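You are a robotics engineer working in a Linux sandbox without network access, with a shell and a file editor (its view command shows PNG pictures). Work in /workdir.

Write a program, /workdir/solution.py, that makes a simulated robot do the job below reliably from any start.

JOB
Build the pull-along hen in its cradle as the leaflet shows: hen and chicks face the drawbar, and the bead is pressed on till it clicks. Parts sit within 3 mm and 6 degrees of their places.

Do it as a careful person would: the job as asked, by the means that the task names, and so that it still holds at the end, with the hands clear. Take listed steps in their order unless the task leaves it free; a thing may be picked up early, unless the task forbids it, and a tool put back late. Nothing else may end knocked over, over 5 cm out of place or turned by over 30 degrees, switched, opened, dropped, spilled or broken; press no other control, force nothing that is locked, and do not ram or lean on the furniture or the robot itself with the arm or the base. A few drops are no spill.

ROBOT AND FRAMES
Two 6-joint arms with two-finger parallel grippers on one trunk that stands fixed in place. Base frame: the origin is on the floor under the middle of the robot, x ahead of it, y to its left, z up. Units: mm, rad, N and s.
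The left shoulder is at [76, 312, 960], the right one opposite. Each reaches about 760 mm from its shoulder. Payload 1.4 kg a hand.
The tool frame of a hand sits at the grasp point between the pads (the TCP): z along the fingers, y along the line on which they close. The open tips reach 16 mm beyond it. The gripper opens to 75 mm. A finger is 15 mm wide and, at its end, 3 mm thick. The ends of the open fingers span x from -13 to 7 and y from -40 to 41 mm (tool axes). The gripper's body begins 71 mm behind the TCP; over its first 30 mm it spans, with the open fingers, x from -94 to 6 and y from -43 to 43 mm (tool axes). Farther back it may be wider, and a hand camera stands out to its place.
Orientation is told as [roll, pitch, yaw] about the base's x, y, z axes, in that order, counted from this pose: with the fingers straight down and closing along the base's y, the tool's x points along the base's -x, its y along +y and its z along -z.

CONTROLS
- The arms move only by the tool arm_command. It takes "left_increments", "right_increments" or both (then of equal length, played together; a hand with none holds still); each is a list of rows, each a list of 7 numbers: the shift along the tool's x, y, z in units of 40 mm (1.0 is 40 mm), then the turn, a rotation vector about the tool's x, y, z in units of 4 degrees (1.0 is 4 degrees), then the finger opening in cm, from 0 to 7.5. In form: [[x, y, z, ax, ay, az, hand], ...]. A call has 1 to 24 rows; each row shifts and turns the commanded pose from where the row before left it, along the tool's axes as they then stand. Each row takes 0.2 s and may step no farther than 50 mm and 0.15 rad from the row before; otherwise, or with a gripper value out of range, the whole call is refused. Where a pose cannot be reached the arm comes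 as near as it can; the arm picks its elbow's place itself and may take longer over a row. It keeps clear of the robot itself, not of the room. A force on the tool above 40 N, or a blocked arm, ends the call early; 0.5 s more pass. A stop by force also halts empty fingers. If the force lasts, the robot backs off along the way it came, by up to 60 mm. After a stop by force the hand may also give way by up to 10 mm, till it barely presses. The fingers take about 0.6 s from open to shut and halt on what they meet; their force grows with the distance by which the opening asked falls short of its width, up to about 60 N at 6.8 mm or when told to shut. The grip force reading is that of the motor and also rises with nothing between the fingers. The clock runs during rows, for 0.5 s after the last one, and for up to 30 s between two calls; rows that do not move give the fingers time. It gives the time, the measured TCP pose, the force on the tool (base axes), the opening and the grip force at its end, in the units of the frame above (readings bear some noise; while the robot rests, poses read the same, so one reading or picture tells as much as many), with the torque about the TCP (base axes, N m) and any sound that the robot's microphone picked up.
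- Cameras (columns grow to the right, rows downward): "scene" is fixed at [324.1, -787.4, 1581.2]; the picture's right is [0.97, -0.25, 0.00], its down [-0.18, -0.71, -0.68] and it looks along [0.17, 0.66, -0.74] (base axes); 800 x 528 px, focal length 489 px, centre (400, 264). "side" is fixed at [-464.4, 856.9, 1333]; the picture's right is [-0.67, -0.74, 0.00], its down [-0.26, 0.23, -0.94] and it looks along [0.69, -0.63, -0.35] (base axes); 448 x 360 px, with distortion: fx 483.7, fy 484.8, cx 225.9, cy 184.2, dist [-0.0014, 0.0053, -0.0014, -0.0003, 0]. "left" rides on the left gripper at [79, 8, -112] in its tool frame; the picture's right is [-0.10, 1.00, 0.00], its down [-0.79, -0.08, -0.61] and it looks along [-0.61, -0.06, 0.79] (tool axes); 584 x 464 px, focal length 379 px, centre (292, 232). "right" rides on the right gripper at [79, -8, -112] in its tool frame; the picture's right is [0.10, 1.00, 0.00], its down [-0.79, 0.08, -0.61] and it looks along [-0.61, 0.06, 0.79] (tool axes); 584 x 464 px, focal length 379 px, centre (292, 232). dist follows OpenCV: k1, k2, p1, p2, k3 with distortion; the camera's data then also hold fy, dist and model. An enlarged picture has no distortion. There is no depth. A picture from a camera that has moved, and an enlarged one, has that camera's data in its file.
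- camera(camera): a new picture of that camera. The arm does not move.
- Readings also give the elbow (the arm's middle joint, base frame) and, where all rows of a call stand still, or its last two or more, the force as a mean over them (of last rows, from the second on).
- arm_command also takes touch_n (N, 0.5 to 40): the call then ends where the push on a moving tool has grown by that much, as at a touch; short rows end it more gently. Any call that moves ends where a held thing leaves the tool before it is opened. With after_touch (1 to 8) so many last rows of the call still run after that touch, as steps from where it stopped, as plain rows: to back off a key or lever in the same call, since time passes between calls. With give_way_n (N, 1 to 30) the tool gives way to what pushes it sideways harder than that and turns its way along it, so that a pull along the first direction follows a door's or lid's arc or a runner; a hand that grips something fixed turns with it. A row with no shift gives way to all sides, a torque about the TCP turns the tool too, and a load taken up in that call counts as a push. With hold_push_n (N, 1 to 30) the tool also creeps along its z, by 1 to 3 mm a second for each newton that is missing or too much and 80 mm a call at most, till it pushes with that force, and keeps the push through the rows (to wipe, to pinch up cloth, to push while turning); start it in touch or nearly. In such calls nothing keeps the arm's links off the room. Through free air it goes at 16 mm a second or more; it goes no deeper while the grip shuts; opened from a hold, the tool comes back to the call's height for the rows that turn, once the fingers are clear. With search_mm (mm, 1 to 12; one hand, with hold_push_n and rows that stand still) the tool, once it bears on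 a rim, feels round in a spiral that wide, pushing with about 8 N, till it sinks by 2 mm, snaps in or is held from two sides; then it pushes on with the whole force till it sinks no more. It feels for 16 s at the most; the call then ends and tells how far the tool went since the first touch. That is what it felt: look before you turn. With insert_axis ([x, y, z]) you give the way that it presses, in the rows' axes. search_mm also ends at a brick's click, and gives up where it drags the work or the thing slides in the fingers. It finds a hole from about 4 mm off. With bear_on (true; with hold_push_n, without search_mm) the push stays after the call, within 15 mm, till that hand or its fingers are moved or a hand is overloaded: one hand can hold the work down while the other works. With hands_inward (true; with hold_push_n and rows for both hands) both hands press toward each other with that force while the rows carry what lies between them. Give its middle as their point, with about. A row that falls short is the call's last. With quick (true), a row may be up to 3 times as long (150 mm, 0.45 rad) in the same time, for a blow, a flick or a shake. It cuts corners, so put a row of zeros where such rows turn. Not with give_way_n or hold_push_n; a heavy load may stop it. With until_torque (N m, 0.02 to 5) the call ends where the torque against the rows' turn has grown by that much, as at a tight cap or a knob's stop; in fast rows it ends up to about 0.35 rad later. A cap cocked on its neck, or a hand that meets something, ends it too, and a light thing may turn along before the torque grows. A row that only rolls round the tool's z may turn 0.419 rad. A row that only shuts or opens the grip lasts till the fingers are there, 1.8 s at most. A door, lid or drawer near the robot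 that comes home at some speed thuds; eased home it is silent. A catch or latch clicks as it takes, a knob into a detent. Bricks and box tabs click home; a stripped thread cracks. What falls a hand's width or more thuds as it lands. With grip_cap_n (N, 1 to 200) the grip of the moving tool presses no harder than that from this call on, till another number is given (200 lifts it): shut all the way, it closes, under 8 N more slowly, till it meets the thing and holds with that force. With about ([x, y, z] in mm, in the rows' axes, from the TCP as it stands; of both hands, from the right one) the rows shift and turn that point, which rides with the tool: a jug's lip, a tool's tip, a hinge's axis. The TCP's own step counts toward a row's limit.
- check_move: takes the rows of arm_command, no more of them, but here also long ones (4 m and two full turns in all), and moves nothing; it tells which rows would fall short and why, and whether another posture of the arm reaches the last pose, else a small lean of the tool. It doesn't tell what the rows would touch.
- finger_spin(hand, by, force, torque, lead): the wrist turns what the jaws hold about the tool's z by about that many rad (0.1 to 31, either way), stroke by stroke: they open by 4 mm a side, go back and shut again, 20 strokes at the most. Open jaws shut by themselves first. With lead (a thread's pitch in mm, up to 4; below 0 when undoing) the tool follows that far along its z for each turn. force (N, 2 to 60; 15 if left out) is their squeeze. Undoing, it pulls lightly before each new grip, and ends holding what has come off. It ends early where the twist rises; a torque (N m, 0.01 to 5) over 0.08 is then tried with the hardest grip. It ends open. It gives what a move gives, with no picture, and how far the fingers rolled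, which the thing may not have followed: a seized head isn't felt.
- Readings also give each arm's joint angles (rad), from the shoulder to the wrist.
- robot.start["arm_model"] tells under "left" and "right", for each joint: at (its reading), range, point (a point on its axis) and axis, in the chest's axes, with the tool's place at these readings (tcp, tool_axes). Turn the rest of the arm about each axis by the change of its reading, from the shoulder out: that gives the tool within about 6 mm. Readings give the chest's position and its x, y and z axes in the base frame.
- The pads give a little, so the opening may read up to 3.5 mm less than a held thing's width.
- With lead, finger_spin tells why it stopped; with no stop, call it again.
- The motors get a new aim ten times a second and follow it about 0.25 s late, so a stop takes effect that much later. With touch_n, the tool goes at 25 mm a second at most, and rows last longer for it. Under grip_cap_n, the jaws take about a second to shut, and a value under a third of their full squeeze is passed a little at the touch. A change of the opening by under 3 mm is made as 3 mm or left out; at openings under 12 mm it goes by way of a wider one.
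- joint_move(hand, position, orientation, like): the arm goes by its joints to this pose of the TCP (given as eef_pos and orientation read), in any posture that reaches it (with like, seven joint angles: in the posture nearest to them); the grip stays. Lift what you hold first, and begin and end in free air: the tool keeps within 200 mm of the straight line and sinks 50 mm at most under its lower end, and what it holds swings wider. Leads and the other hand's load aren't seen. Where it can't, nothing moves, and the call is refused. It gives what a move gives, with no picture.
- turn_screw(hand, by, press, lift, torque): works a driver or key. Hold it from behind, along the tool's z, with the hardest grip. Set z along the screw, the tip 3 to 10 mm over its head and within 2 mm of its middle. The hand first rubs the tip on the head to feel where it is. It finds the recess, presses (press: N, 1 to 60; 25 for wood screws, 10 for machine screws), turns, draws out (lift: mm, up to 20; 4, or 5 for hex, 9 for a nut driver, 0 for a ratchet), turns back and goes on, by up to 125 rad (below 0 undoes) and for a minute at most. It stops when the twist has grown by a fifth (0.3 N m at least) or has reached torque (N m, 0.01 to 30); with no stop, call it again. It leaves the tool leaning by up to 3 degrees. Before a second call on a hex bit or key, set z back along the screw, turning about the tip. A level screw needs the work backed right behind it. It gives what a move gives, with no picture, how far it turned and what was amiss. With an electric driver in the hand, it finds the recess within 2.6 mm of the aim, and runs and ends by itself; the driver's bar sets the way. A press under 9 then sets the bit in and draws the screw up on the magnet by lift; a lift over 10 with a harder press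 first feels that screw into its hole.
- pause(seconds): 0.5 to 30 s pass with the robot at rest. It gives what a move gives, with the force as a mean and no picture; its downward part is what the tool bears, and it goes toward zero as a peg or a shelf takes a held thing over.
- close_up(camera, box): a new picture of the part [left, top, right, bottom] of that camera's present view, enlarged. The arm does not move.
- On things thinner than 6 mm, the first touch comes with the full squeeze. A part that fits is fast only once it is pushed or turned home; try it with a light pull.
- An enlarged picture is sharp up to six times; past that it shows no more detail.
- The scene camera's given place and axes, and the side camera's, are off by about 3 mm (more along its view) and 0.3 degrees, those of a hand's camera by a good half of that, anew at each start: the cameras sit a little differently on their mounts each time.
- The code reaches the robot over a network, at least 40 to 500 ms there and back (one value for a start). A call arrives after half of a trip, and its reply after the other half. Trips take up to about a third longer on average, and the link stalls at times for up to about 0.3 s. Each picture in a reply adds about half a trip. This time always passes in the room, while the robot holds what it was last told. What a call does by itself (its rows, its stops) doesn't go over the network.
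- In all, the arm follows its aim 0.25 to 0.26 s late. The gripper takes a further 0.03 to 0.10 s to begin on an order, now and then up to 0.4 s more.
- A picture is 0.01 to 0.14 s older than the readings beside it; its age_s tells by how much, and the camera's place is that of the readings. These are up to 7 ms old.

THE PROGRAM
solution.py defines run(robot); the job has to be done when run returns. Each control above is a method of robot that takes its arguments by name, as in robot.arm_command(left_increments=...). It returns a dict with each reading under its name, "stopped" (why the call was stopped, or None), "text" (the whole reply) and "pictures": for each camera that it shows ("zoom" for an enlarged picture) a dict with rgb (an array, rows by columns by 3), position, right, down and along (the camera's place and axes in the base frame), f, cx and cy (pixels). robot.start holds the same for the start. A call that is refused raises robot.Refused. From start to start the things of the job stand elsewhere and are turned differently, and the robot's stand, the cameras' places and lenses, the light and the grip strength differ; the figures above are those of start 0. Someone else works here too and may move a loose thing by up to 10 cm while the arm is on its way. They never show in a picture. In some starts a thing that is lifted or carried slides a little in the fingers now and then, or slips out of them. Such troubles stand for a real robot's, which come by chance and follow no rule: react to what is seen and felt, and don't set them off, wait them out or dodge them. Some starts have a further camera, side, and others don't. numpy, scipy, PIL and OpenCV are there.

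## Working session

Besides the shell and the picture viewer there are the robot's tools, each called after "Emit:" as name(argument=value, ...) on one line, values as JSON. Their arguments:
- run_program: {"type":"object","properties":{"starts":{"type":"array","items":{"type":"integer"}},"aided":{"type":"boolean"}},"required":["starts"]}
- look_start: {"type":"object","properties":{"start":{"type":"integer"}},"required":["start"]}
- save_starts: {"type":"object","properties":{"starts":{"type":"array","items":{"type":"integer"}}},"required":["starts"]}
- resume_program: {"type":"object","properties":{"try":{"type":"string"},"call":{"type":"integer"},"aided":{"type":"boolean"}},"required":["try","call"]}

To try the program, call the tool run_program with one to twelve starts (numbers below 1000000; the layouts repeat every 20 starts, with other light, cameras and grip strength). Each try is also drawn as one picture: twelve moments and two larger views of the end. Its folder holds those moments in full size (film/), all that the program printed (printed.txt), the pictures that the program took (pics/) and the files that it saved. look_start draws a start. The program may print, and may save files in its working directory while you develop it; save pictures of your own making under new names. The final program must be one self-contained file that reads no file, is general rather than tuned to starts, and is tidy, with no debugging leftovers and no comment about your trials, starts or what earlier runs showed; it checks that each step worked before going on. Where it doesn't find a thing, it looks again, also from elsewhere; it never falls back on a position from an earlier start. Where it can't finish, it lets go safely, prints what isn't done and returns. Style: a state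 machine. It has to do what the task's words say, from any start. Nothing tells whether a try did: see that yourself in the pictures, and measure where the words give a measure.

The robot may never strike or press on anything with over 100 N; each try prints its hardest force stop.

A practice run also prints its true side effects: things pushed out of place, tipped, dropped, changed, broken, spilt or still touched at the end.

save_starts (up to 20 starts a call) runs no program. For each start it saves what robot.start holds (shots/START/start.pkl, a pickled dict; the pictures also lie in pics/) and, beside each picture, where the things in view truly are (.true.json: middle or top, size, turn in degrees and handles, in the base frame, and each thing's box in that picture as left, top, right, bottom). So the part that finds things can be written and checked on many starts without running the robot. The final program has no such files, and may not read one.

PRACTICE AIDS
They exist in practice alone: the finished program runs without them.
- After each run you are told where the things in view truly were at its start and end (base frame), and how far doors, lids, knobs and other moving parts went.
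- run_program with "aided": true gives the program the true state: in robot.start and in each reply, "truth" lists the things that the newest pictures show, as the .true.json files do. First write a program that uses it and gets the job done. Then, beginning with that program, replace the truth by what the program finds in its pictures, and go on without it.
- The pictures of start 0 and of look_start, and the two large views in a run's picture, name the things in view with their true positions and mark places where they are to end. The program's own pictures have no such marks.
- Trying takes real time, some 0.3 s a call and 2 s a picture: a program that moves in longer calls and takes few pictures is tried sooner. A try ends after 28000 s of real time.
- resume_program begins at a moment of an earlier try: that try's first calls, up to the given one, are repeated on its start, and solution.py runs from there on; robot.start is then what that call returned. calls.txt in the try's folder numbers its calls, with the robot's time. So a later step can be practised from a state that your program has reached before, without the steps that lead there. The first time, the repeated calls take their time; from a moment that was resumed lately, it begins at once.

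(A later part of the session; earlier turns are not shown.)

```bash
cd /workdir; d=$(ls -d runs/* | tail -1); cat $d/log.txt | cut -c1-600
```

```text
start 0.0 [261.1, 462.4, 994.5] [0.007, 0.002, 0.004] [0.3, 0.4, 0.1] [-0.01, 0.0, 0.02] 75.0 None ['scene', 'right', 'left', 'side']
zero 0.8 [260.9, 462.6, 994.5] [0.007, 0.002, 0.004] [0.6, 0.4, -0.1] [0.0, 0.03, 0.01] 75.0 None []
zero 1.6 [260.9, 462.6, 994.5] [0.007, 0.002, 0.004] [0.2, 0.9, 0.1] [0.04, -0.01, -0.01] 75.0 None []
move 3.4 [427.5, 293.9, 991.8] [-0.002, -0.002, -0.002] [-6.6, 0.0, -3.3] [-0.02, -0.01, -0.04] 75.0 None []
zero 4.5 [427.8, 294.0, 991.9] [-0.002, -0.002, -0.002] [-5.1, 0.5, -2.6] [-0.05, -0.04, -0.05] 75.0 None []
pause 6.1 [427.8, 294.0, 991.9] [-0.002, -0.002, -0.002] [-5.8, 1.3, -2.4] [-0.07, -0.01, -0.01] 75.0 None []
step0 1 6.9 [426.9, 293.9, 991.8] [0.0, 0.0, -0.002] [6.8, -0.3, 2.5] [-0.07, -0.01, -0.03] 75.0 None []
step0 1 7.7 [425.5, 293.7, 991.4] [0.0, 0.003, -0.001] [4.6, -0.1, 1.8] [-0.06, -0.02, -0.01] 75.0 None []
step0 1 8.5 [424.7, 294.4, 991.2] [0.0, 0.005, 0.0] [5.6, -0.6, 1.7] [-0.02, -0.01, 0.02] 75.0 None []
step0 1 9.2 [421.9, 294.2, 991.0] [0.0, 0.007, -0.002] [5.7, -0.3, 2.0] [0.01, 0.06, 0.0] 75.0 None []
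step0 1 10.0 [420.7, 294.3, 991.4] [0.0, 0.007, 0.0] [5.3, -0.1, 2.0] [-0.04, 0.05, -0.04] 75.0 None []
step0 1 10.9 [419.6, 293.8, 990.9] [0.0, 0.009, -0.002] [2.0, 0.6, -0.7] [-0.05, -0.04, -0.09] 75.0 None []
step0 -1 11.7 [420.6, 294.3, 991.6] [0.0, 0.002, 0.0] [-4.1, -0.7, -2.6] [-0.03, 0.0, -0.01] 75.0 None []
step0 -1 12.5 [422.6, 294.2, 992.4] [0.0, -0.002, 0.0] [-5.2, -0.2, -1.3] [-0.05, -0.03, -0.02] 75.0 None []
step0 -1 13.3 [424.5, 294.1, 991.8] [0.0, -0.002, 0.0] [-7.5, 0.1, -3.5] [-0.04, 0.0, -0.01] 75.0 None []
step0 -1 14.0 [426.2, 294.3, 992.2] [0.0, -0.002, 0.0] [-5.8, -0.2, -2.3] [-0.05, -0.01, -0.01] 75.0 None []
step0 -1 14.8 [427.3, 294.0, 992.6] [0.0, -0.002, 0.0] [-6.1, 0.0, -2.8] [-0.02, -0.05, -0.01] 75.0 None []
step0 -1 15.6 [429.0, 294.2, 992.1] [0.0, -0.002, 0.0] [-7.2, 0.2, -3.6] [-0.08, -0.03, -0.06] 75.0 None []
step1 1 16.5 [428.4, 295.2, 990.4] [0.002, -0.002, 0.0] [7.6, -0.3, 0.6] [-0.07, 0.05, 0.03] 75.0 None []
step1 1 17.3 [427.6, 296.6, 990.5] [0.002, 0.0, 0.003] [0.7, -0.6, -1.1] [-0.06, 0.01, 0.01] 75.0 None []
step1 1 18.0 [427.9, 297.8, 990.8] [0.002, -0.001, 0.003] [-3.3, 0.9, -2.8] [-0.04, 0.01, 0.02] 75.0 None []
step1 1 18.8 [428.2, 299.8, 991.0] [0.002, -0.003, 0.005] [2.5, -0.6, 0.4] [-0.04, 0.01, -0.01] 75.0 None []
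step1 1 19.6 [428.2, 301.3, 991.2] [0.002, -0.003, 0.005] [-1.9, -0.4, -0.7] [-0.02, -0.01, 0.02] 75.0 None []
step1 1 20.4 [428.2, 302.5, 990.8] [0.002, -0.003, 0.005] [2.3, -0.9, 0.8] [-0.07, 0.02, 0.01] 75.0 None []
step1 -1 21.2 [428.1, 302.0, 990.7] [0.002, -0.003, 0.003] [-2.2, -0.1, -2.8] [-0.08, -0.03, -0.02] 75.0 None []
step1 -1 21.9 [428.0, 301.2, 990.8] [0.002, -0.004, 0.002] [3.0, -0.4, 0.6] [-0.05, 0.0, 0.03] 75.0 None []
step1 -1 22.7 [428.0, 300.1, 991.0] [0.002, -0.004, 0.0] [2.7, 0.4, 0.6] [-0.04, 0.07, -0.03] 75.0 None []
step1 -1 23.5 [428.2, 297.8, 991.3] [0.002, -0.005, -0.002] [-1.1, -0.4, -0.8] [-0.04, -0.02, -0.03] 75.0 None []
step1 -1 24.3 [428.3, 296.1, 991.4] [0.002, -0.005, -0.004] [5.0, 0.6, 2.1] [-0.02, -0.03, -0.01] 75.0 None []
step1 -1 25.1 [428.4, 295.4, 991.1] [0.002, -0.005, -0.004] [1.5, -0.9, -0.1] [-0.04, -0.04, -0.05] 75.0 None []
step2 1 25.9 [428.2, 294.9, 990.7] [0.002, -0.004, -0.002] [6.6, 0.4, 2.4] [-0.01, 0.03, -0.07] 75.0 None []
step2 1 26.6 [428.0, 294.9, 988.8] [0.002, -0.001, -0.002] [5.2, 0.9, 1.4] [-0.05, 0.0, 0.0] 75.0 None []
step2 1 27.4 [427.9, 295.1, 986.8] [0.002, -0.001, -0.002] [4.7, -0.1, 2.0] [-0.06, 0.08, -0.06] 75.0 None []
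step2 1 28.2 [428.2, 295.1, 985.0] [0.002, 0.0, -0.002] [-0.1, 0.2, -0.7] [-0.03, 0.01, 0.01] 75.0 None []
step2 1 29.0 [428.3, 295.1, 984.0] [0.002, -0.001, -0.002] [7.4, 1.1, 1.9] [-0.03, 0.04, -0.01] 75.0 None []
step2 1 29.8 [427.9, 295.0, 982.1] [0.002, 0.0, -0.002] [5.4, 0.2, 2.1] [-0.03, 0.0, -0.02] 75.0 None []
step2 -1 30.5 [428.9, 295.0, 983.8] [0.002, -0.005, -0.002] [6.0, 0.3, 1.9] [-0.07, 0.01, -0.04] 75.0 None []
step2 -1 31.3 [429.4, 294.9, 985.6] [0.002, -0.009, -0.001] [-2.7, 0.7, -1.5] [-0.03, -0.02, -0.02] 75.0 None []
step2 -1 32.1 [429.4, 294.8, 987.2] [0.002, -0.009, -0.001] [-6.8, 0.3, -2.7] [-0.04, -0.05, -0.03] 75.0 None []
step2 -1 32.9 [429.4, 295.0, 988.9] [0.002, -0.01, -0.001] [-4.7, 1.3, -3.3] [-0.03, -0.05, 0.01] 75.0 None []
step2 -1 33.7 [429.2, 294.8, 990.3] [0.002, -0.01, -0.001] [-7.2, 0.8, -3.1] [-0.01, -0.04, -0.01] 75.0 None []
step2 -1 34.5 [428.8, 294.5, 991.7] [0.002, -0.01, -0.001] [-5.1, 0.4, -1.6] [-0.08, -0.04, -0.01] 75.0 None []
left hand would fall short: row 1 (row 1: joint 4 at its end (1 is at the shoulder); short by 398.0 mm and 0.0 rad; no clear posture reaches the last pose from here) ['stopped', 'text', 'left hand would fall short', 'truth', 'pictures']
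taken ['stopped', 'text', 'taken', 'truth', 'pictures']
```

```bash
cd /workdir; python3 - <<'E'
import json,pickle,numpy as np,cv2
np.set_printoptions(precision=1,suppress=True,linewidth=200)
def back(p,uv,z):
    d=np.outer((uv[:,0]-p['cx'])/p['f'],p['right'])+np.outer((uv[:,1]-p['cy'])/p['f'],p['down'])+np.array(p['along'])
    t=(z-p['position'][2])/d[:,2]
    return np.array(p['position'])+d*t[:,None]
for i in range(20):
    s=pickle.load(open(f'shots/{i}/start.pkl','rb'));p=s['pictures']['scene']
    hsv=cv2.cvtColor(p['rgb'],cv2.COLOR_RGB2HSV)
    m=((hsv[...,0]>33)&(hsv[...,0]<70)&(hsv[...,1]>70)&(hsv[...,2]>40)).astype(np.uint8)
    v,u=np.nonzero(m);P=back(p,np.c_[u+.5,v+.5],785)
    ok=(P[:,0]>350)&(P[:,0]<720)&(abs(P[:,1])<400)
    m[v[~ok],u[~ok]]=0
    n,l,st,_=cv2.connectedComponentsWithStats(m);k=1+np.argmax(st[1:,4]);v,u=np.nonzero(l==k)
    P=back(p,np.c_[u+.5,v+.5],785)
    c,sz,a=cv2.minAreaRect(P[:,:2].astype(np.float32))
    if sz[0]<sz[1]: sz=sz[::-1];a+=90
    m=((hsv[...,0]>92)&(hsv[...,0]<112)&(hsv[...,1]>70)&(hsv[...,2]>30)).astype(np.uint8)
    n,l,st,ce=cv2.connectedComponentsWithStats(m)
    B=back(p,ce[1:]+.5,752);ok=(st[1:,4]>15)&(B[:,0]<600)&(B[:,1]>-250)&(B[:,0]>300)&(B[:,1]<500)
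    print(i,np.array(c),np.array(sz),round(a%180,1),'bead',B[ok][:,:2].tolist() and B[ok][:,:2])
E
```

```text
0 [551.3 -95.5] [359.   60.4] 89.9 bead []
1 [ 552.4 -121.3] [393.3  60.9] 90.4 bead [[417.4 223.7]]
2 [ 554.5 -109.2] [357.5  71.7] 89.6 bead [[498.7 161.3]]
3 [ 550.  -102.4] [361.2  66.1] 89.9 bead [[462.4 106. ]]
4 [ 550.5 -109.1] [367.5  63.9] 90.1 bead [[364.2  73.2]]
5 [552.2 -99.4] [375.9  67.3] 90.0 bead [[414.  147.5]]
6 [ 548.2 -102.5] [361.2  66.9] 90.2 bead [[380.8 121.8]]
7 [559.8 -96. ] [363.  63.] 90.4 bead [[403.1 204.3]]
8 [ 553.3 -110.8] [376.8  59.7] 90.0 bead [[351.6 122.6]]
9 [555.5 -68. ] [306.2  59.3] 90.2 bead [[436.6 107.1]]
10 [ 563.6 -190.5] [171.2  73. ] 90.3 bead [[364.1  97.5]]
11 [ 549.9 -102.3] [356.8  69.3] 90.3 bead [[415.9 240.9]]
12 [558.2 -87.3] [364.5  63.2] 89.6 bead []
13 [ 553.9 -109.3] [372.8  60.5] 89.9 bead [[365.3  46.2]]
14 [547.6 -96.1] [370.6  62.2] 90.0 bead []
15 [551.2 -91.1] [368.2  62.6] 89.9 bead [[400.2 141.5]]
16 [ 555.9 -102.8] [359.2  70. ] 90.2 bead [[508.8 116.3]]
17 [ 558.5 -120.4] [376.2  63. ] 90.4 bead [[425.4 187.1]]
18 [553.  -22.2] [211.8  67.6] 90.1 bead [[431.5  75. ]]
19 [551.1 -95. ] [370.2  62.6] 89.7 bead [[374.2 151.2]]
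```

```bash
cd /workdir; cat > solution.py <<'E'
import numpy as np, pickle
def run(robot):
    s=robot.start; p=s['pictures']['scene']
    tr=s['truth']
    if isinstance(tr,dict): tr=tr.get('things',tr)
    pickle.dump({k:v for k,v in s.items() if k!='pictures'},open('start.pkl','wb'))
    d={}
    def walk(x):
        if isinstance(x,dict):
            if 'name' in x and 'centre' in x: d.setdefault(x['name'],[]).append(x)
            else:
                for v in x.values(): walk(v)
        elif isinstance(x,list):
            for v in x: walk(v)
    walk(s['truth'])
    hen=d['wooden hen'][0];a=np.radians(hen['yaw']+90);R=np.array([[np.cos(a),-np.sin(a),0],[np.sin(a),np.cos(a),0],[0,0,1]])
    H=np.array(hen['centre'])
    pts={'ch0':[552,40,780],'ch1':[552,-50,780],'ch2':[552,-140,780],'ch3':[552,-230,780],'hen':H+[0,0,5],'bar':d['walnut drawbar'][0]['centre']}
    for k,o in dict(fa=(-75,45,-30),fb=(-75,-45,-30),wa=(-150,45,-50),wb=(-150,-45,-50),ca=(-220,45,-40),cb=(-220,-45,-40)).items(): pts[k]=H+R@np.array(o)
    W=np.unique([x['centre'] for x in d['red wheel']],axis=0);L=np.unique([x['centre'] for x in d['walnut linchpin']],axis=0)
    pts['wh']=W.mean(0);pts['pin']=L.mean(0)
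    for n,P in pts.items():
        q=np.array(P)-p['position'];z=q@p['along'];u=p['cx']+p['f']*(q@p['right'])/z;v=p['cy']+p['f']*(q@p['down'])/z
        w,h=67,44
        if n in('wh','pin','hen'): w=max(w,p['f']*125/z);h=w*.66
        u=np.clip(u,w,800-w);v=np.clip(v,h,528-h)
        r=robot.close_up(camera='scene',box=[int(u-w),int(v-h),int(u+w),int(v+h)])
E
```

```text
(no output)
```

Emit:
run_program(starts=[2,7,11,15,5,13], aided=true)

```text
start 2: the program ran to its end; ended at 2 s after 14 calls; force stops 0; side effects: none; picture: runs/006_start2/film.png
truly, at the start (base frame, mm): red wheel middle [633.0, 325.0, 773.0], turned -89.0 degrees; walnut linchpin middle [558.0, 349.0, 763.0], turned -89.0 degrees; red wheel middle [636.0, 232.0, 773.0], turned -89.0 degrees; walnut linchpin middle [559.0, 301.0, 763.0], turned -89.0 degrees; red wheel middle [703.0, 327.0, 773.0], turned -89.0 degrees; walnut linchpin middle [560.0, 253.0, 763.0], turned -89.0 degrees; red wheel middle [706.0, 233.0, 773.0], turned -89.0 degrees; walnut linchpin middle [561.0, 205.0, 763.0], turned -89.0 degrees; walnut drawbar middle [451.0, 236.0, 745.0], turned -91.0 degrees; wooden hen middle [633.0, -471.0, 816.0], turned -94.0 degrees; walnut wing middle [483.0, -458.0, 764.0], turned -94.0 degrees; walnut wing middle [478.0, -534.0, 764.0], turned -94.0 degrees; red comb middle [488.0, -392.0, 768.0], turned -94.0 degrees; teal tail feather middle [563.0, -391.0, 786.0], turned -94.0 degrees; orange tail feather middle [558.0, -464.0, 784.0], turned -94.0 degrees; blue tail feather middle [553.0, -538.0, 776.0], turned -94.0 degrees
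truly, at the end (base frame, mm): red wheel middle [633.0, 325.0, 773.0], turned -89.0 degrees; walnut linchpin middle [558.0, 349.0, 763.0], turned -89.0 degrees; red wheel middle [636.0, 232.0, 773.0], turned -89.0 degrees; walnut linchpin middle [559.0, 301.0, 763.0], turned -89.0 degrees; red wheel middle [703.0, 327.0, 773.0], turned -89.0 degrees; walnut linchpin middle [560.0, 253.0, 763.0], turned -89.0 degrees; red wheel middle [706.0, 233.0, 773.0], turned -89.0 degrees; walnut linchpin middle [561.0, 205.0, 763.0], turned -89.0 degrees; walnut drawbar middle [451.0, 236.0, 745.0], turned -91.0 degrees; wooden hen middle [633.0, -471.0, 816.0], turned -94.0 degrees; walnut wing middle [483.0, -458.0, 764.0], turned -94.0 degrees; walnut wing middle [478.0, -534.0, 764.0], turned -94.0 degrees; red comb middle [488.0, -392.0, 768.0], turned -94.0 degrees; teal tail feather middle [563.0, -391.0, 786.0], turned -94.0 degrees; orange tail feather middle [558.0, -464.0, 784.0], turned -94.0 degrees; blue tail feather middle [553.0, -538.0, 776.0], turned -94.0 degrees

start 7: the program ran to its end; ended at 2 s after 14 calls; force stops 0; side effects: none; picture: runs/006_start7/film.png
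truly, at the start (base frame, mm): red wheel middle [545.0, 254.0, 773.0], turned -86.0 degrees; walnut linchpin middle [469.0, 274.0, 763.0], turned -86.0 degrees; red wheel middle [552.0, 160.0, 773.0], turned -86.0 degrees; walnut linchpin middle [472.0, 226.0, 763.0], turned -86.0 degrees; red wheel middle [615.0, 258.0, 773.0], turned -86.0 degrees; walnut linchpin middle [475.0, 178.0, 763.0], turned -86.0 degrees; red wheel middle [621.0, 165.0, 773.0], turned -86.0 degrees; walnut linchpin middle [478.0, 130.0, 763.0], turned -86.0 degrees; walnut drawbar middle [386.0, 309.0, 745.0], turned -70.0 degrees; wooden hen middle [626.0, -484.0, 816.0], turned -89.0 degrees; walnut wing middle [476.0, -482.0, 764.0], turned -89.0 degrees; walnut wing middle [477.0, -558.0, 764.0], turned -89.0 degrees; red comb middle [475.0, -416.0, 768.0], turned -89.0 degrees; teal tail feather middle [550.0, -410.0, 786.0], turned -89.0 degrees; orange tail feather middle [551.0, -483.0, 784.0], turned -89.0 degrees; blue tail feather middle [552.0, -557.0, 776.0], turned -89.0 degrees
truly, at the end (base frame, mm): red wheel middle [545.0, 254.0, 773.0], turned -86.0 degrees; walnut linchpin middle [469.0, 274.0, 763.0], turned -86.0 degrees; red wheel middle [552.0, 160.0, 773.0], turned -86.0 degrees; walnut linchpin middle [472.0, 226.0, 763.0], turned -86.0 degrees; red wheel middle [615.0, 258.0, 773.0], turned -86.0 degrees; walnut linchpin middle [475.0, 178.0, 763.0], turned -86.0 degrees; red wheel middle [621.0, 165.0, 773.0], turned -86.0 degrees; walnut linchpin middle [478.0, 130.0, 763.0], turned -86.0 degrees; walnut drawbar middle [386.0, 309.0, 745.0], turned -70.0 degrees; wooden hen middle [626.0, -484.0, 816.0], turned -89.0 degrees; walnut wing middle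 [476.0, -482.0, 764.0], turned -89.0 degrees; walnut wing middle [477.0, -558.0, 764.0], turned -89.0 degrees; red comb middle [475.0, -416.0, 768.0], turned -89.0 degrees; teal tail feather middle [550.0, -410.0, 786.0], turned -89.0 degrees; orange tail feather middle [551.0, -483.0, 784.0], turned -89.0 degrees; blue tail feather middle [552.0, -557.0, 776.0], turned -89.0 degrees

start 11: the program ran to its end; ended at 4 s after 14 calls; force stops 0; side effects: none; picture: runs/006_start11/film.png
truly, at the start (base frame, mm): red wheel middle [634.0, 327.0, 773.0], turned -97.0 degrees; walnut linchpin middle [563.0, 361.0, 763.0], turned -97.0 degrees; red wheel middle [623.0, 234.0, 773.0], turned -97.0 degrees; walnut linchpin middle [557.0, 313.0, 763.0], turned -97.0 degrees; red wheel middle [704.0, 318.0, 773.0], turned -97.0 degrees; walnut linchpin middle [551.0, 266.0, 763.0], turned -97.0 degrees; red wheel middle [692.0, 225.0, 773.0], turned -97.0 degrees; walnut linchpin middle [545.0, 218.0, 763.0], turned -97.0 degrees; walnut drawbar middle [474.0, 223.0, 745.0], turned -76.0 degrees; wooden hen middle [612.0, -488.0, 816.0], turned -100.0 degrees; walnut wing middle [465.0, -458.0, 764.0], turned -100.0 degrees; walnut wing middle [451.0, -533.0, 764.0], turned -100.0 degrees; red comb middle [477.0, -393.0, 768.0], turned -100.0 degrees; teal tail feather middle [552.0, -401.0, 786.0], turned -100.0 degrees; orange tail feather middle [539.0, -473.0, 784.0], turned -100.0 degrees; blue tail feather middle [525.0, -546.0, 776.0], turned -100.0 degrees
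truly, at the end (base frame, mm): red wheel middle [634.0, 327.0, 773.0], turned -97.0 degrees; walnut linchpin middle [563.0, 361.0, 763.0], turned -97.0 degrees; red wheel middle [623.0, 234.0, 773.0], turned -97.0 degrees; walnut linchpin middle [557.0, 313.0, 763.0], turned -97.0 degrees; red wheel middle [704.0, 318.0, 773.0], turned -97.0 degrees; walnut linchpin middle [551.0, 266.0, 763.0], turned -97.0 degrees; red wheel middle [692.0, 225.0, 773.0], turned -97.0 degrees; walnut linchpin middle [545.0, 218.0, 763.0], turned -97.0 degrees; walnut drawbar middle [474.0, 223.0, 745.0], turned -76.0 degrees; wooden hen middle [612.0, -488.0, 816.0], turned -100.0 degrees; walnut wing middle [465.0, -458.0, 764.0], turned -100.0 degrees; walnut wing middle [451.0, -533.0, 764.0], turned -100.0 degrees; red comb middle [477.0, -393.0, 768.0], turned -100.0 degrees; teal tail feather middle [552.0, -401.0, 786.0], turned -100.0 degrees; orange tail feather middle [539.0, -473.0, 784.0], turned -100.0 degrees; blue tail feather middle [525.0, -546.0, 776.0], turned -100.0 degrees

start 15: the program ran to its end; ended at 5 s after 14 calls; force stops 0; side effects: none; picture: runs/006_start15/film.png
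truly, at the start (base frame, mm): red wheel middle [574.0, 273.0, 773.0], turned -102.0 degrees; walnut linchpin middle [505.0, 313.0, 763.0], turned -102.0 degrees; red wheel middle [554.0, 181.0, 773.0], turned -102.0 degrees; walnut linchpin middle [495.0, 266.0, 763.0], turned -102.0 degrees; red wheel middle [642.0, 259.0, 773.0], turned -102.0 degrees; walnut linchpin middle [485.0, 219.0, 763.0], turned -102.0 degrees; red wheel middle [623.0, 167.0, 773.0], turned -102.0 degrees; walnut linchpin middle [475.0, 172.0, 763.0], turned -102.0 degrees; walnut drawbar middle [405.0, 300.0, 745.0], turned -88.0 degrees; wooden hen middle [717.0, -459.0, 816.0], turned -95.0 degrees; walnut wing middle [568.0, -442.0, 764.0], turned -95.0 degrees; walnut wing middle [561.0, -518.0, 764.0], turned -95.0 degrees; red comb middle [574.0, -376.0, 768.0], turned -95.0 degrees; teal tail feather middle [649.0, -377.0, 786.0], turned -95.0 degrees; orange tail feather middle [642.0, -450.0, 784.0], turned -95.0 degrees; blue tail feather middle [635.0, -524.0, 776.0], turned -95.0 degrees
truly, at the end (base frame, mm): red wheel middle [574.0, 273.0, 773.0], turned -102.0 degrees; walnut linchpin middle [505.0, 313.0, 763.0], turned -102.0 degrees; red wheel middle [554.0, 181.0, 773.0], turned -102.0 degrees; walnut linchpin middle [495.0, 266.0, 763.0], turned -102.0 degrees; red wheel middle [642.0, 259.0, 773.0], turned -102.0 degrees; walnut linchpin middle [485.0, 219.0, 763.0], turned -102.0 degrees; red wheel middle [623.0, 167.0, 773.0], turned -102.0 degrees; walnut linchpin middle [475.0, 172.0, 763.0], turned -102.0 degrees; walnut drawbar middle [405.0, 300.0, 745.0], turned -88.0 degrees; wooden hen middle [717.0, -459.0, 816.0], turned -95.0 degrees; walnut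 wing middle [568.0, -442.0, 764.0], turned -95.0 degrees; walnut wing middle [561.0, -518.0, 764.0], turned -95.0 degrees; red comb middle [574.0, -376.0, 768.0], turned -95.0 degrees; teal tail feather middle [649.0, -377.0, 786.0], turned -95.0 degrees; orange tail feather middle [642.0, -450.0, 784.0], turned -95.0 degrees; blue tail feather middle [635.0, -524.0, 776.0], turned -95.0 degrees

start 5: the program ran to its end; ended at 3 s after 14 calls; force stops 0; side effects: none; picture: runs/006_start5/film.png
truly, at the start (base frame, mm): red wheel middle [612.0, 277.0, 773.0], turned -116.0 degrees; walnut linchpin middle [555.0, 332.0, 763.0], turned -116.0 degrees; red wheel middle [571.0, 192.0, 773.0], turned -116.0 degrees; walnut linchpin middle [534.0, 288.0, 763.0], turned -116.0 degrees; red wheel middle [675.0, 246.0, 773.0], turned -116.0 degrees; walnut linchpin middle [513.0, 245.0, 763.0], turned -116.0 degrees; red wheel middle [634.0, 161.0, 773.0], turned -116.0 degrees; walnut linchpin middle [493.0, 202.0, 763.0], turned -116.0 degrees; walnut drawbar middle [410.0, 244.0, 745.0], turned -79.0 degrees; wooden hen middle [658.0, -411.0, 816.0], turned -83.0 degrees; walnut wing middle [509.0, -425.0, 764.0], turned -83.0 degrees; walnut wing middle [517.0, -500.0, 764.0], turned -83.0 degrees; red comb middle [501.0, -359.0, 768.0], turned -83.0 degrees; teal tail feather middle [575.0, -345.0, 786.0], turned -83.0 degrees; orange tail feather middle [583.0, -418.0, 784.0], turned -83.0 degrees; blue tail feather middle [592.0, -491.0, 776.0], turned -83.0 degrees
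truly, at the end (base frame, mm): red wheel middle [612.0, 277.0, 773.0], turned -116.0 degrees; walnut linchpin middle [555.0, 332.0, 763.0], turned -116.0 degrees; red wheel middle [571.0, 192.0, 773.0], turned -116.0 degrees; walnut linchpin middle [534.0, 288.0, 763.0], turned -116.0 degrees; red wheel middle [675.0, 246.0, 773.0], turned -116.0 degrees; walnut linchpin middle [513.0, 245.0, 763.0], turned -116.0 degrees; red wheel middle [634.0, 161.0, 773.0], turned -116.0 degrees; walnut linchpin middle [493.0, 202.0, 763.0], turned -116.0 degrees; walnut drawbar middle [410.0, 244.0, 745.0], turned -79.0 degrees; wooden hen middle [658.0, -411.0, 816.0], turned -83.0 degrees; walnut wing middle [509.0, -425.0, 764.0], turned -83.0 degrees; walnut wing middle [517.0, -500.0, 764.0], turned -83.0 degrees; red comb middle [501.0, -359.0, 768.0], turned -83.0 degrees; teal tail feather middle [575.0, -345.0, 786.0], turned -83.0 degrees; orange tail feather middle [583.0, -418.0, 784.0], turned -83.0 degrees; blue tail feather middle [592.0, -491.0, 776.0], turned -83.0 degrees

start 13: the program ran to its end; ended at 8 s after 14 calls; force stops 0; side effects: none; picture: runs/006_start13/film.png
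truly, at the start (base frame, mm): red wheel middle [600.0, 257.0, 773.0], turned -83.0 degrees; walnut linchpin middle [522.0, 273.0, 763.0], turned -83.0 degrees; red wheel middle [611.0, 164.0, 773.0], turned -83.0 degrees; walnut linchpin middle [528.0, 225.0, 763.0], turned -83.0 degrees; red wheel middle [669.0, 266.0, 773.0], turned -83.0 degrees; walnut linchpin middle [534.0, 177.0, 763.0], turned -83.0 degrees; red wheel middle [681.0, 173.0, 773.0], turned -83.0 degrees; walnut linchpin middle [540.0, 130.0, 763.0], turned -83.0 degrees; walnut drawbar middle [418.0, 251.0, 745.0], turned -98.0 degrees; wooden hen middle [635.0, -426.0, 816.0], turned -78.0 degrees; walnut wing middle [488.0, -454.0, 764.0], turned -78.0 degrees; walnut wing middle [504.0, -529.0, 764.0], turned -78.0 degrees; red comb middle [474.0, -390.0, 768.0], turned -78.0 degrees; teal tail feather middle [546.0, -368.0, 786.0], turned -78.0 degrees; orange tail feather middle [562.0, -440.0, 784.0], turned -78.0 degrees; blue tail feather middle [577.0, -512.0, 776.0], turned -78.0 degrees
truly, at the end (base frame, mm): red wheel middle [600.0, 257.0, 773.0], turned -83.0 degrees; walnut linchpin middle [522.0, 273.0, 763.0], turned -83.0 degrees; red wheel middle [611.0, 164.0, 773.0], turned -83.0 degrees; walnut linchpin middle [528.0, 225.0, 763.0], turned -83.0 degrees; red wheel middle [669.0, 266.0, 773.0], turned -83.0 degrees; walnut linchpin middle [534.0, 177.0, 763.0], turned -83.0 degrees; red wheel middle [681.0, 173.0, 773.0], turned -83.0 degrees; walnut linchpin middle [540.0, 130.0, 763.0], turned -83.0 degrees; walnut drawbar middle [418.0, 251.0, 745.0], turned -98.0 degrees; wooden hen middle [635.0, -426.0, 816.0], turned -78.0 degrees; walnut wing middle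 [488.0, -454.0, 764.0], turned -78.0 degrees; walnut wing middle [504.0, -529.0, 764.0], turned -78.0 degrees; red comb middle [474.0, -390.0, 768.0], turned -78.0 degrees; teal tail feather middle [546.0, -368.0, 786.0], turned -78.0 degrees; orange tail feather middle [562.0, -440.0, 784.0], turned -78.0 degrees; blue tail feather middle [577.0, -512.0, 776.0], turned -78.0 degrees
```

```bash
cd /workdir; ls runs
```

```text
002_start0
003_start2
004_start2
005_start2
006_start11
006_start13
006_start15
006_start2
006_start5
006_start7
```

```bash
cd /workdir; mkdir -p dev; cat > dev/util.py <<'E'
import json,glob,pickle,numpy as np,cv2
from PIL import Image
np.set_printoptions(precision=2,suppress=True,linewidth=200)
NAMES=['ch0','ch1','ch2','ch3','hen','bar','fa','fb','wa','wb','ca','cb','wh','pin']
def load(path):
    p=json.load(open(path.replace('.png','.json')))
    for k in('position','right','down','along'): p[k]=np.array(p[k],float)
    p['rgb']=np.array(Image.open(path).convert('RGB'));return p
def zoom(st,n): return load(f'/workdir/runs/006_start{st}/pics/{NAMES.index(n)+1:03d}_zoom.png')
def proj(p,P):
    q=np.asarray(P,float)-p['position'];z=q@p['along']
    return np.stack([p['cx']+p['f']*(q@p['right'])/z,p['cy']+p['f']*(q@p['down'])/z],-1)
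def back(p,uv,O,n):
    uv=np.atleast_2d(uv);d=np.outer((uv[:,0]-p['cx'])/p['f'],p['right'])+np.outer((uv[:,1]-p['cy'])/p['f'],p['down'])+p['along']
    t=((np.asarray(O)-p['position'])@n)/(d@n);return p['position']+d*t[:,None]
def rect(p,O,a,b,ar,br,s=6,grid=10,gamma=.8):
    A=np.arange(ar[0],ar[1],1/s);B=np.arange(br[1],br[0],-1/s)
    P=np.asarray(O)+A[None,:,None]*np.asarray(a)+B[:,None,None]*np.asarray(b)
    uv=(proj(p,P)-.5).astype(np.float32)
    im=cv2.remap(p['rgb'],uv[...,0],uv[...,1],cv2.INTER_CUBIC)
    im=(255*(im/255.)**gamma).astype(np.uint8);o=im.copy()
    for x in range(int(np.ceil(ar[0]/grid))*grid,int(ar[1])+1,grid):
        u=int(round((x-ar[0])*s));cv2.line(o,(u,0),(u,im.shape[0]),(0,255,255),1)
    for y in range(int(np.ceil(br[0]/grid))*grid,int(br[1])+1,grid):
        v=int(round((br[1]-y)*s));cv2.line(o,(0,v),(im.shape[1],v),(0,255,255),1)
    im=cv2.addWeighted(im,.72,o,.28,0)
    for x in range(int(np.ceil(ar[0]/grid))*grid,int(ar[1])+1,grid): cv2.putText(im,str(x),(int((x-ar[0])*s)+2,12),0,.38,(255,255,0),1)
    for y in range(int(np.ceil(br[0]/grid))*grid,int(br[1])+1,grid): cv2.putText(im,str(y),(2,int((br[1]-y)*s)-2),0,.38,(255,255,0),1)
    return im
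def tile(ims,cols,out):
    w=max(i.shape[1] for i in ims);h=max(i.shape[0] for i in ims)
    W=np.zeros((h*((len(ims)+cols-1)//cols),w*cols,3),np.uint8)
    for k,i in enumerate(ims): W[(k//cols)*h:(k//cols)*h+i.shape[0],(k%cols)*w:(k%cols)*w+i.shape[1]]=i
    Image.fromarray(W).save(out)
def truth(st):
    d={}
    for x in json.load(open(f'/workdir/shots/{st%20}/pics/000_scene.true.json'))['things']: d.setdefault(x['name'],[]).append(x)
    return d
def Rz(a):
    a=np.radians(a);return np.array([[np.cos(a),-np.sin(a),0],[np.sin(a),np.cos(a),0],[0,0,1]])
E
cd dev; python3 - <<'E'
from util import *
ims=[]
for st in (2,7,15,5):
    for n,y in(('ch0',20),('ch3',-230)):
        ims.append(rect(zoom(st,n),[550,-100,788],[0,-1,0],[1,0,0],(-(y+100)-70,-(y+100)+70),(-80,80),s=2.8,grid=20))
tile(ims,4,'/tmp/a.png')
E
```

```text
(no output)
```

View /tmp/a.png

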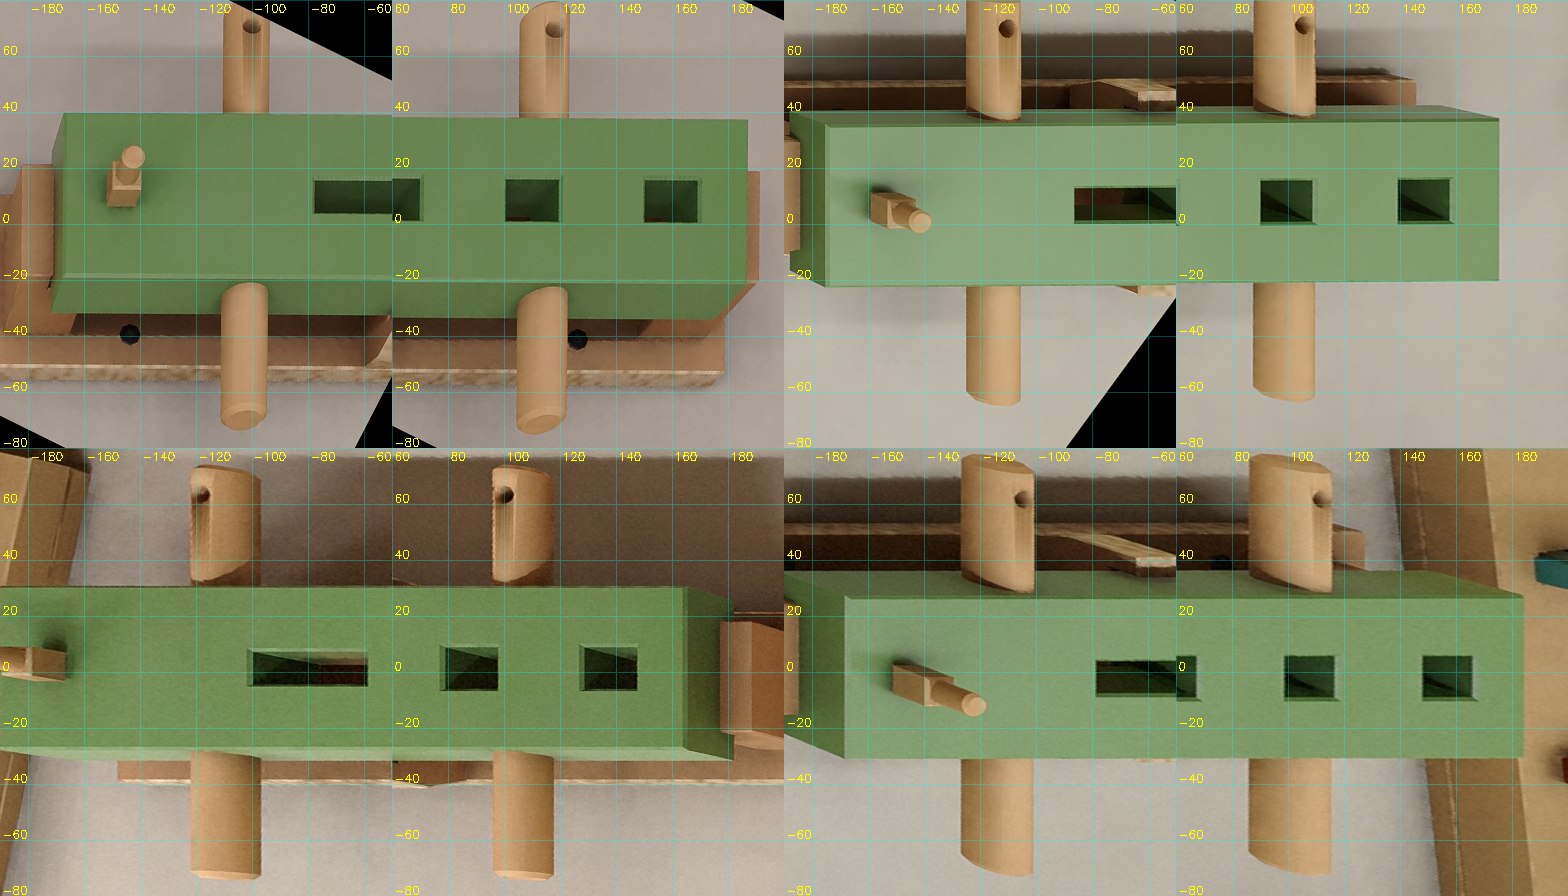

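```bash
cd /workdir/dev; python3 - <<'E'
from util import *
ims=[]
for st in (2,):
    d=truth(st);h=d['wooden hen'][0];R=Rz(h['yaw']+90)
    O=np.array(h['centre'])-R[:,0]*10;O[2]=760
    ims.append(rect(zoom(st,'hen'),O,-R[:,1],[0,0,1],(-75,75),(-10,135),s=6,grid=10))
st=7
d=truth(st);h=d['wooden hen'][0];R=Rz(h['yaw']+90)
print(zoom(st,'hen')['position'])
ims.append(cv2.resize(zoom(11,'hen')['rgb'][:,200:600],None,fx=1.65,fy=1.65))
tile(ims,2,'/tmp/a.png')
tile([zoom(s,n)['rgb'] for s,n in((7,'hen'),(15,'hen'),(15,'fb'),(15,'wb'),(7,'wh'),(15,'ch3'))],2,'/tmp/b.png')
E
```

```text
[ 779.   606.8 1617.5]
```

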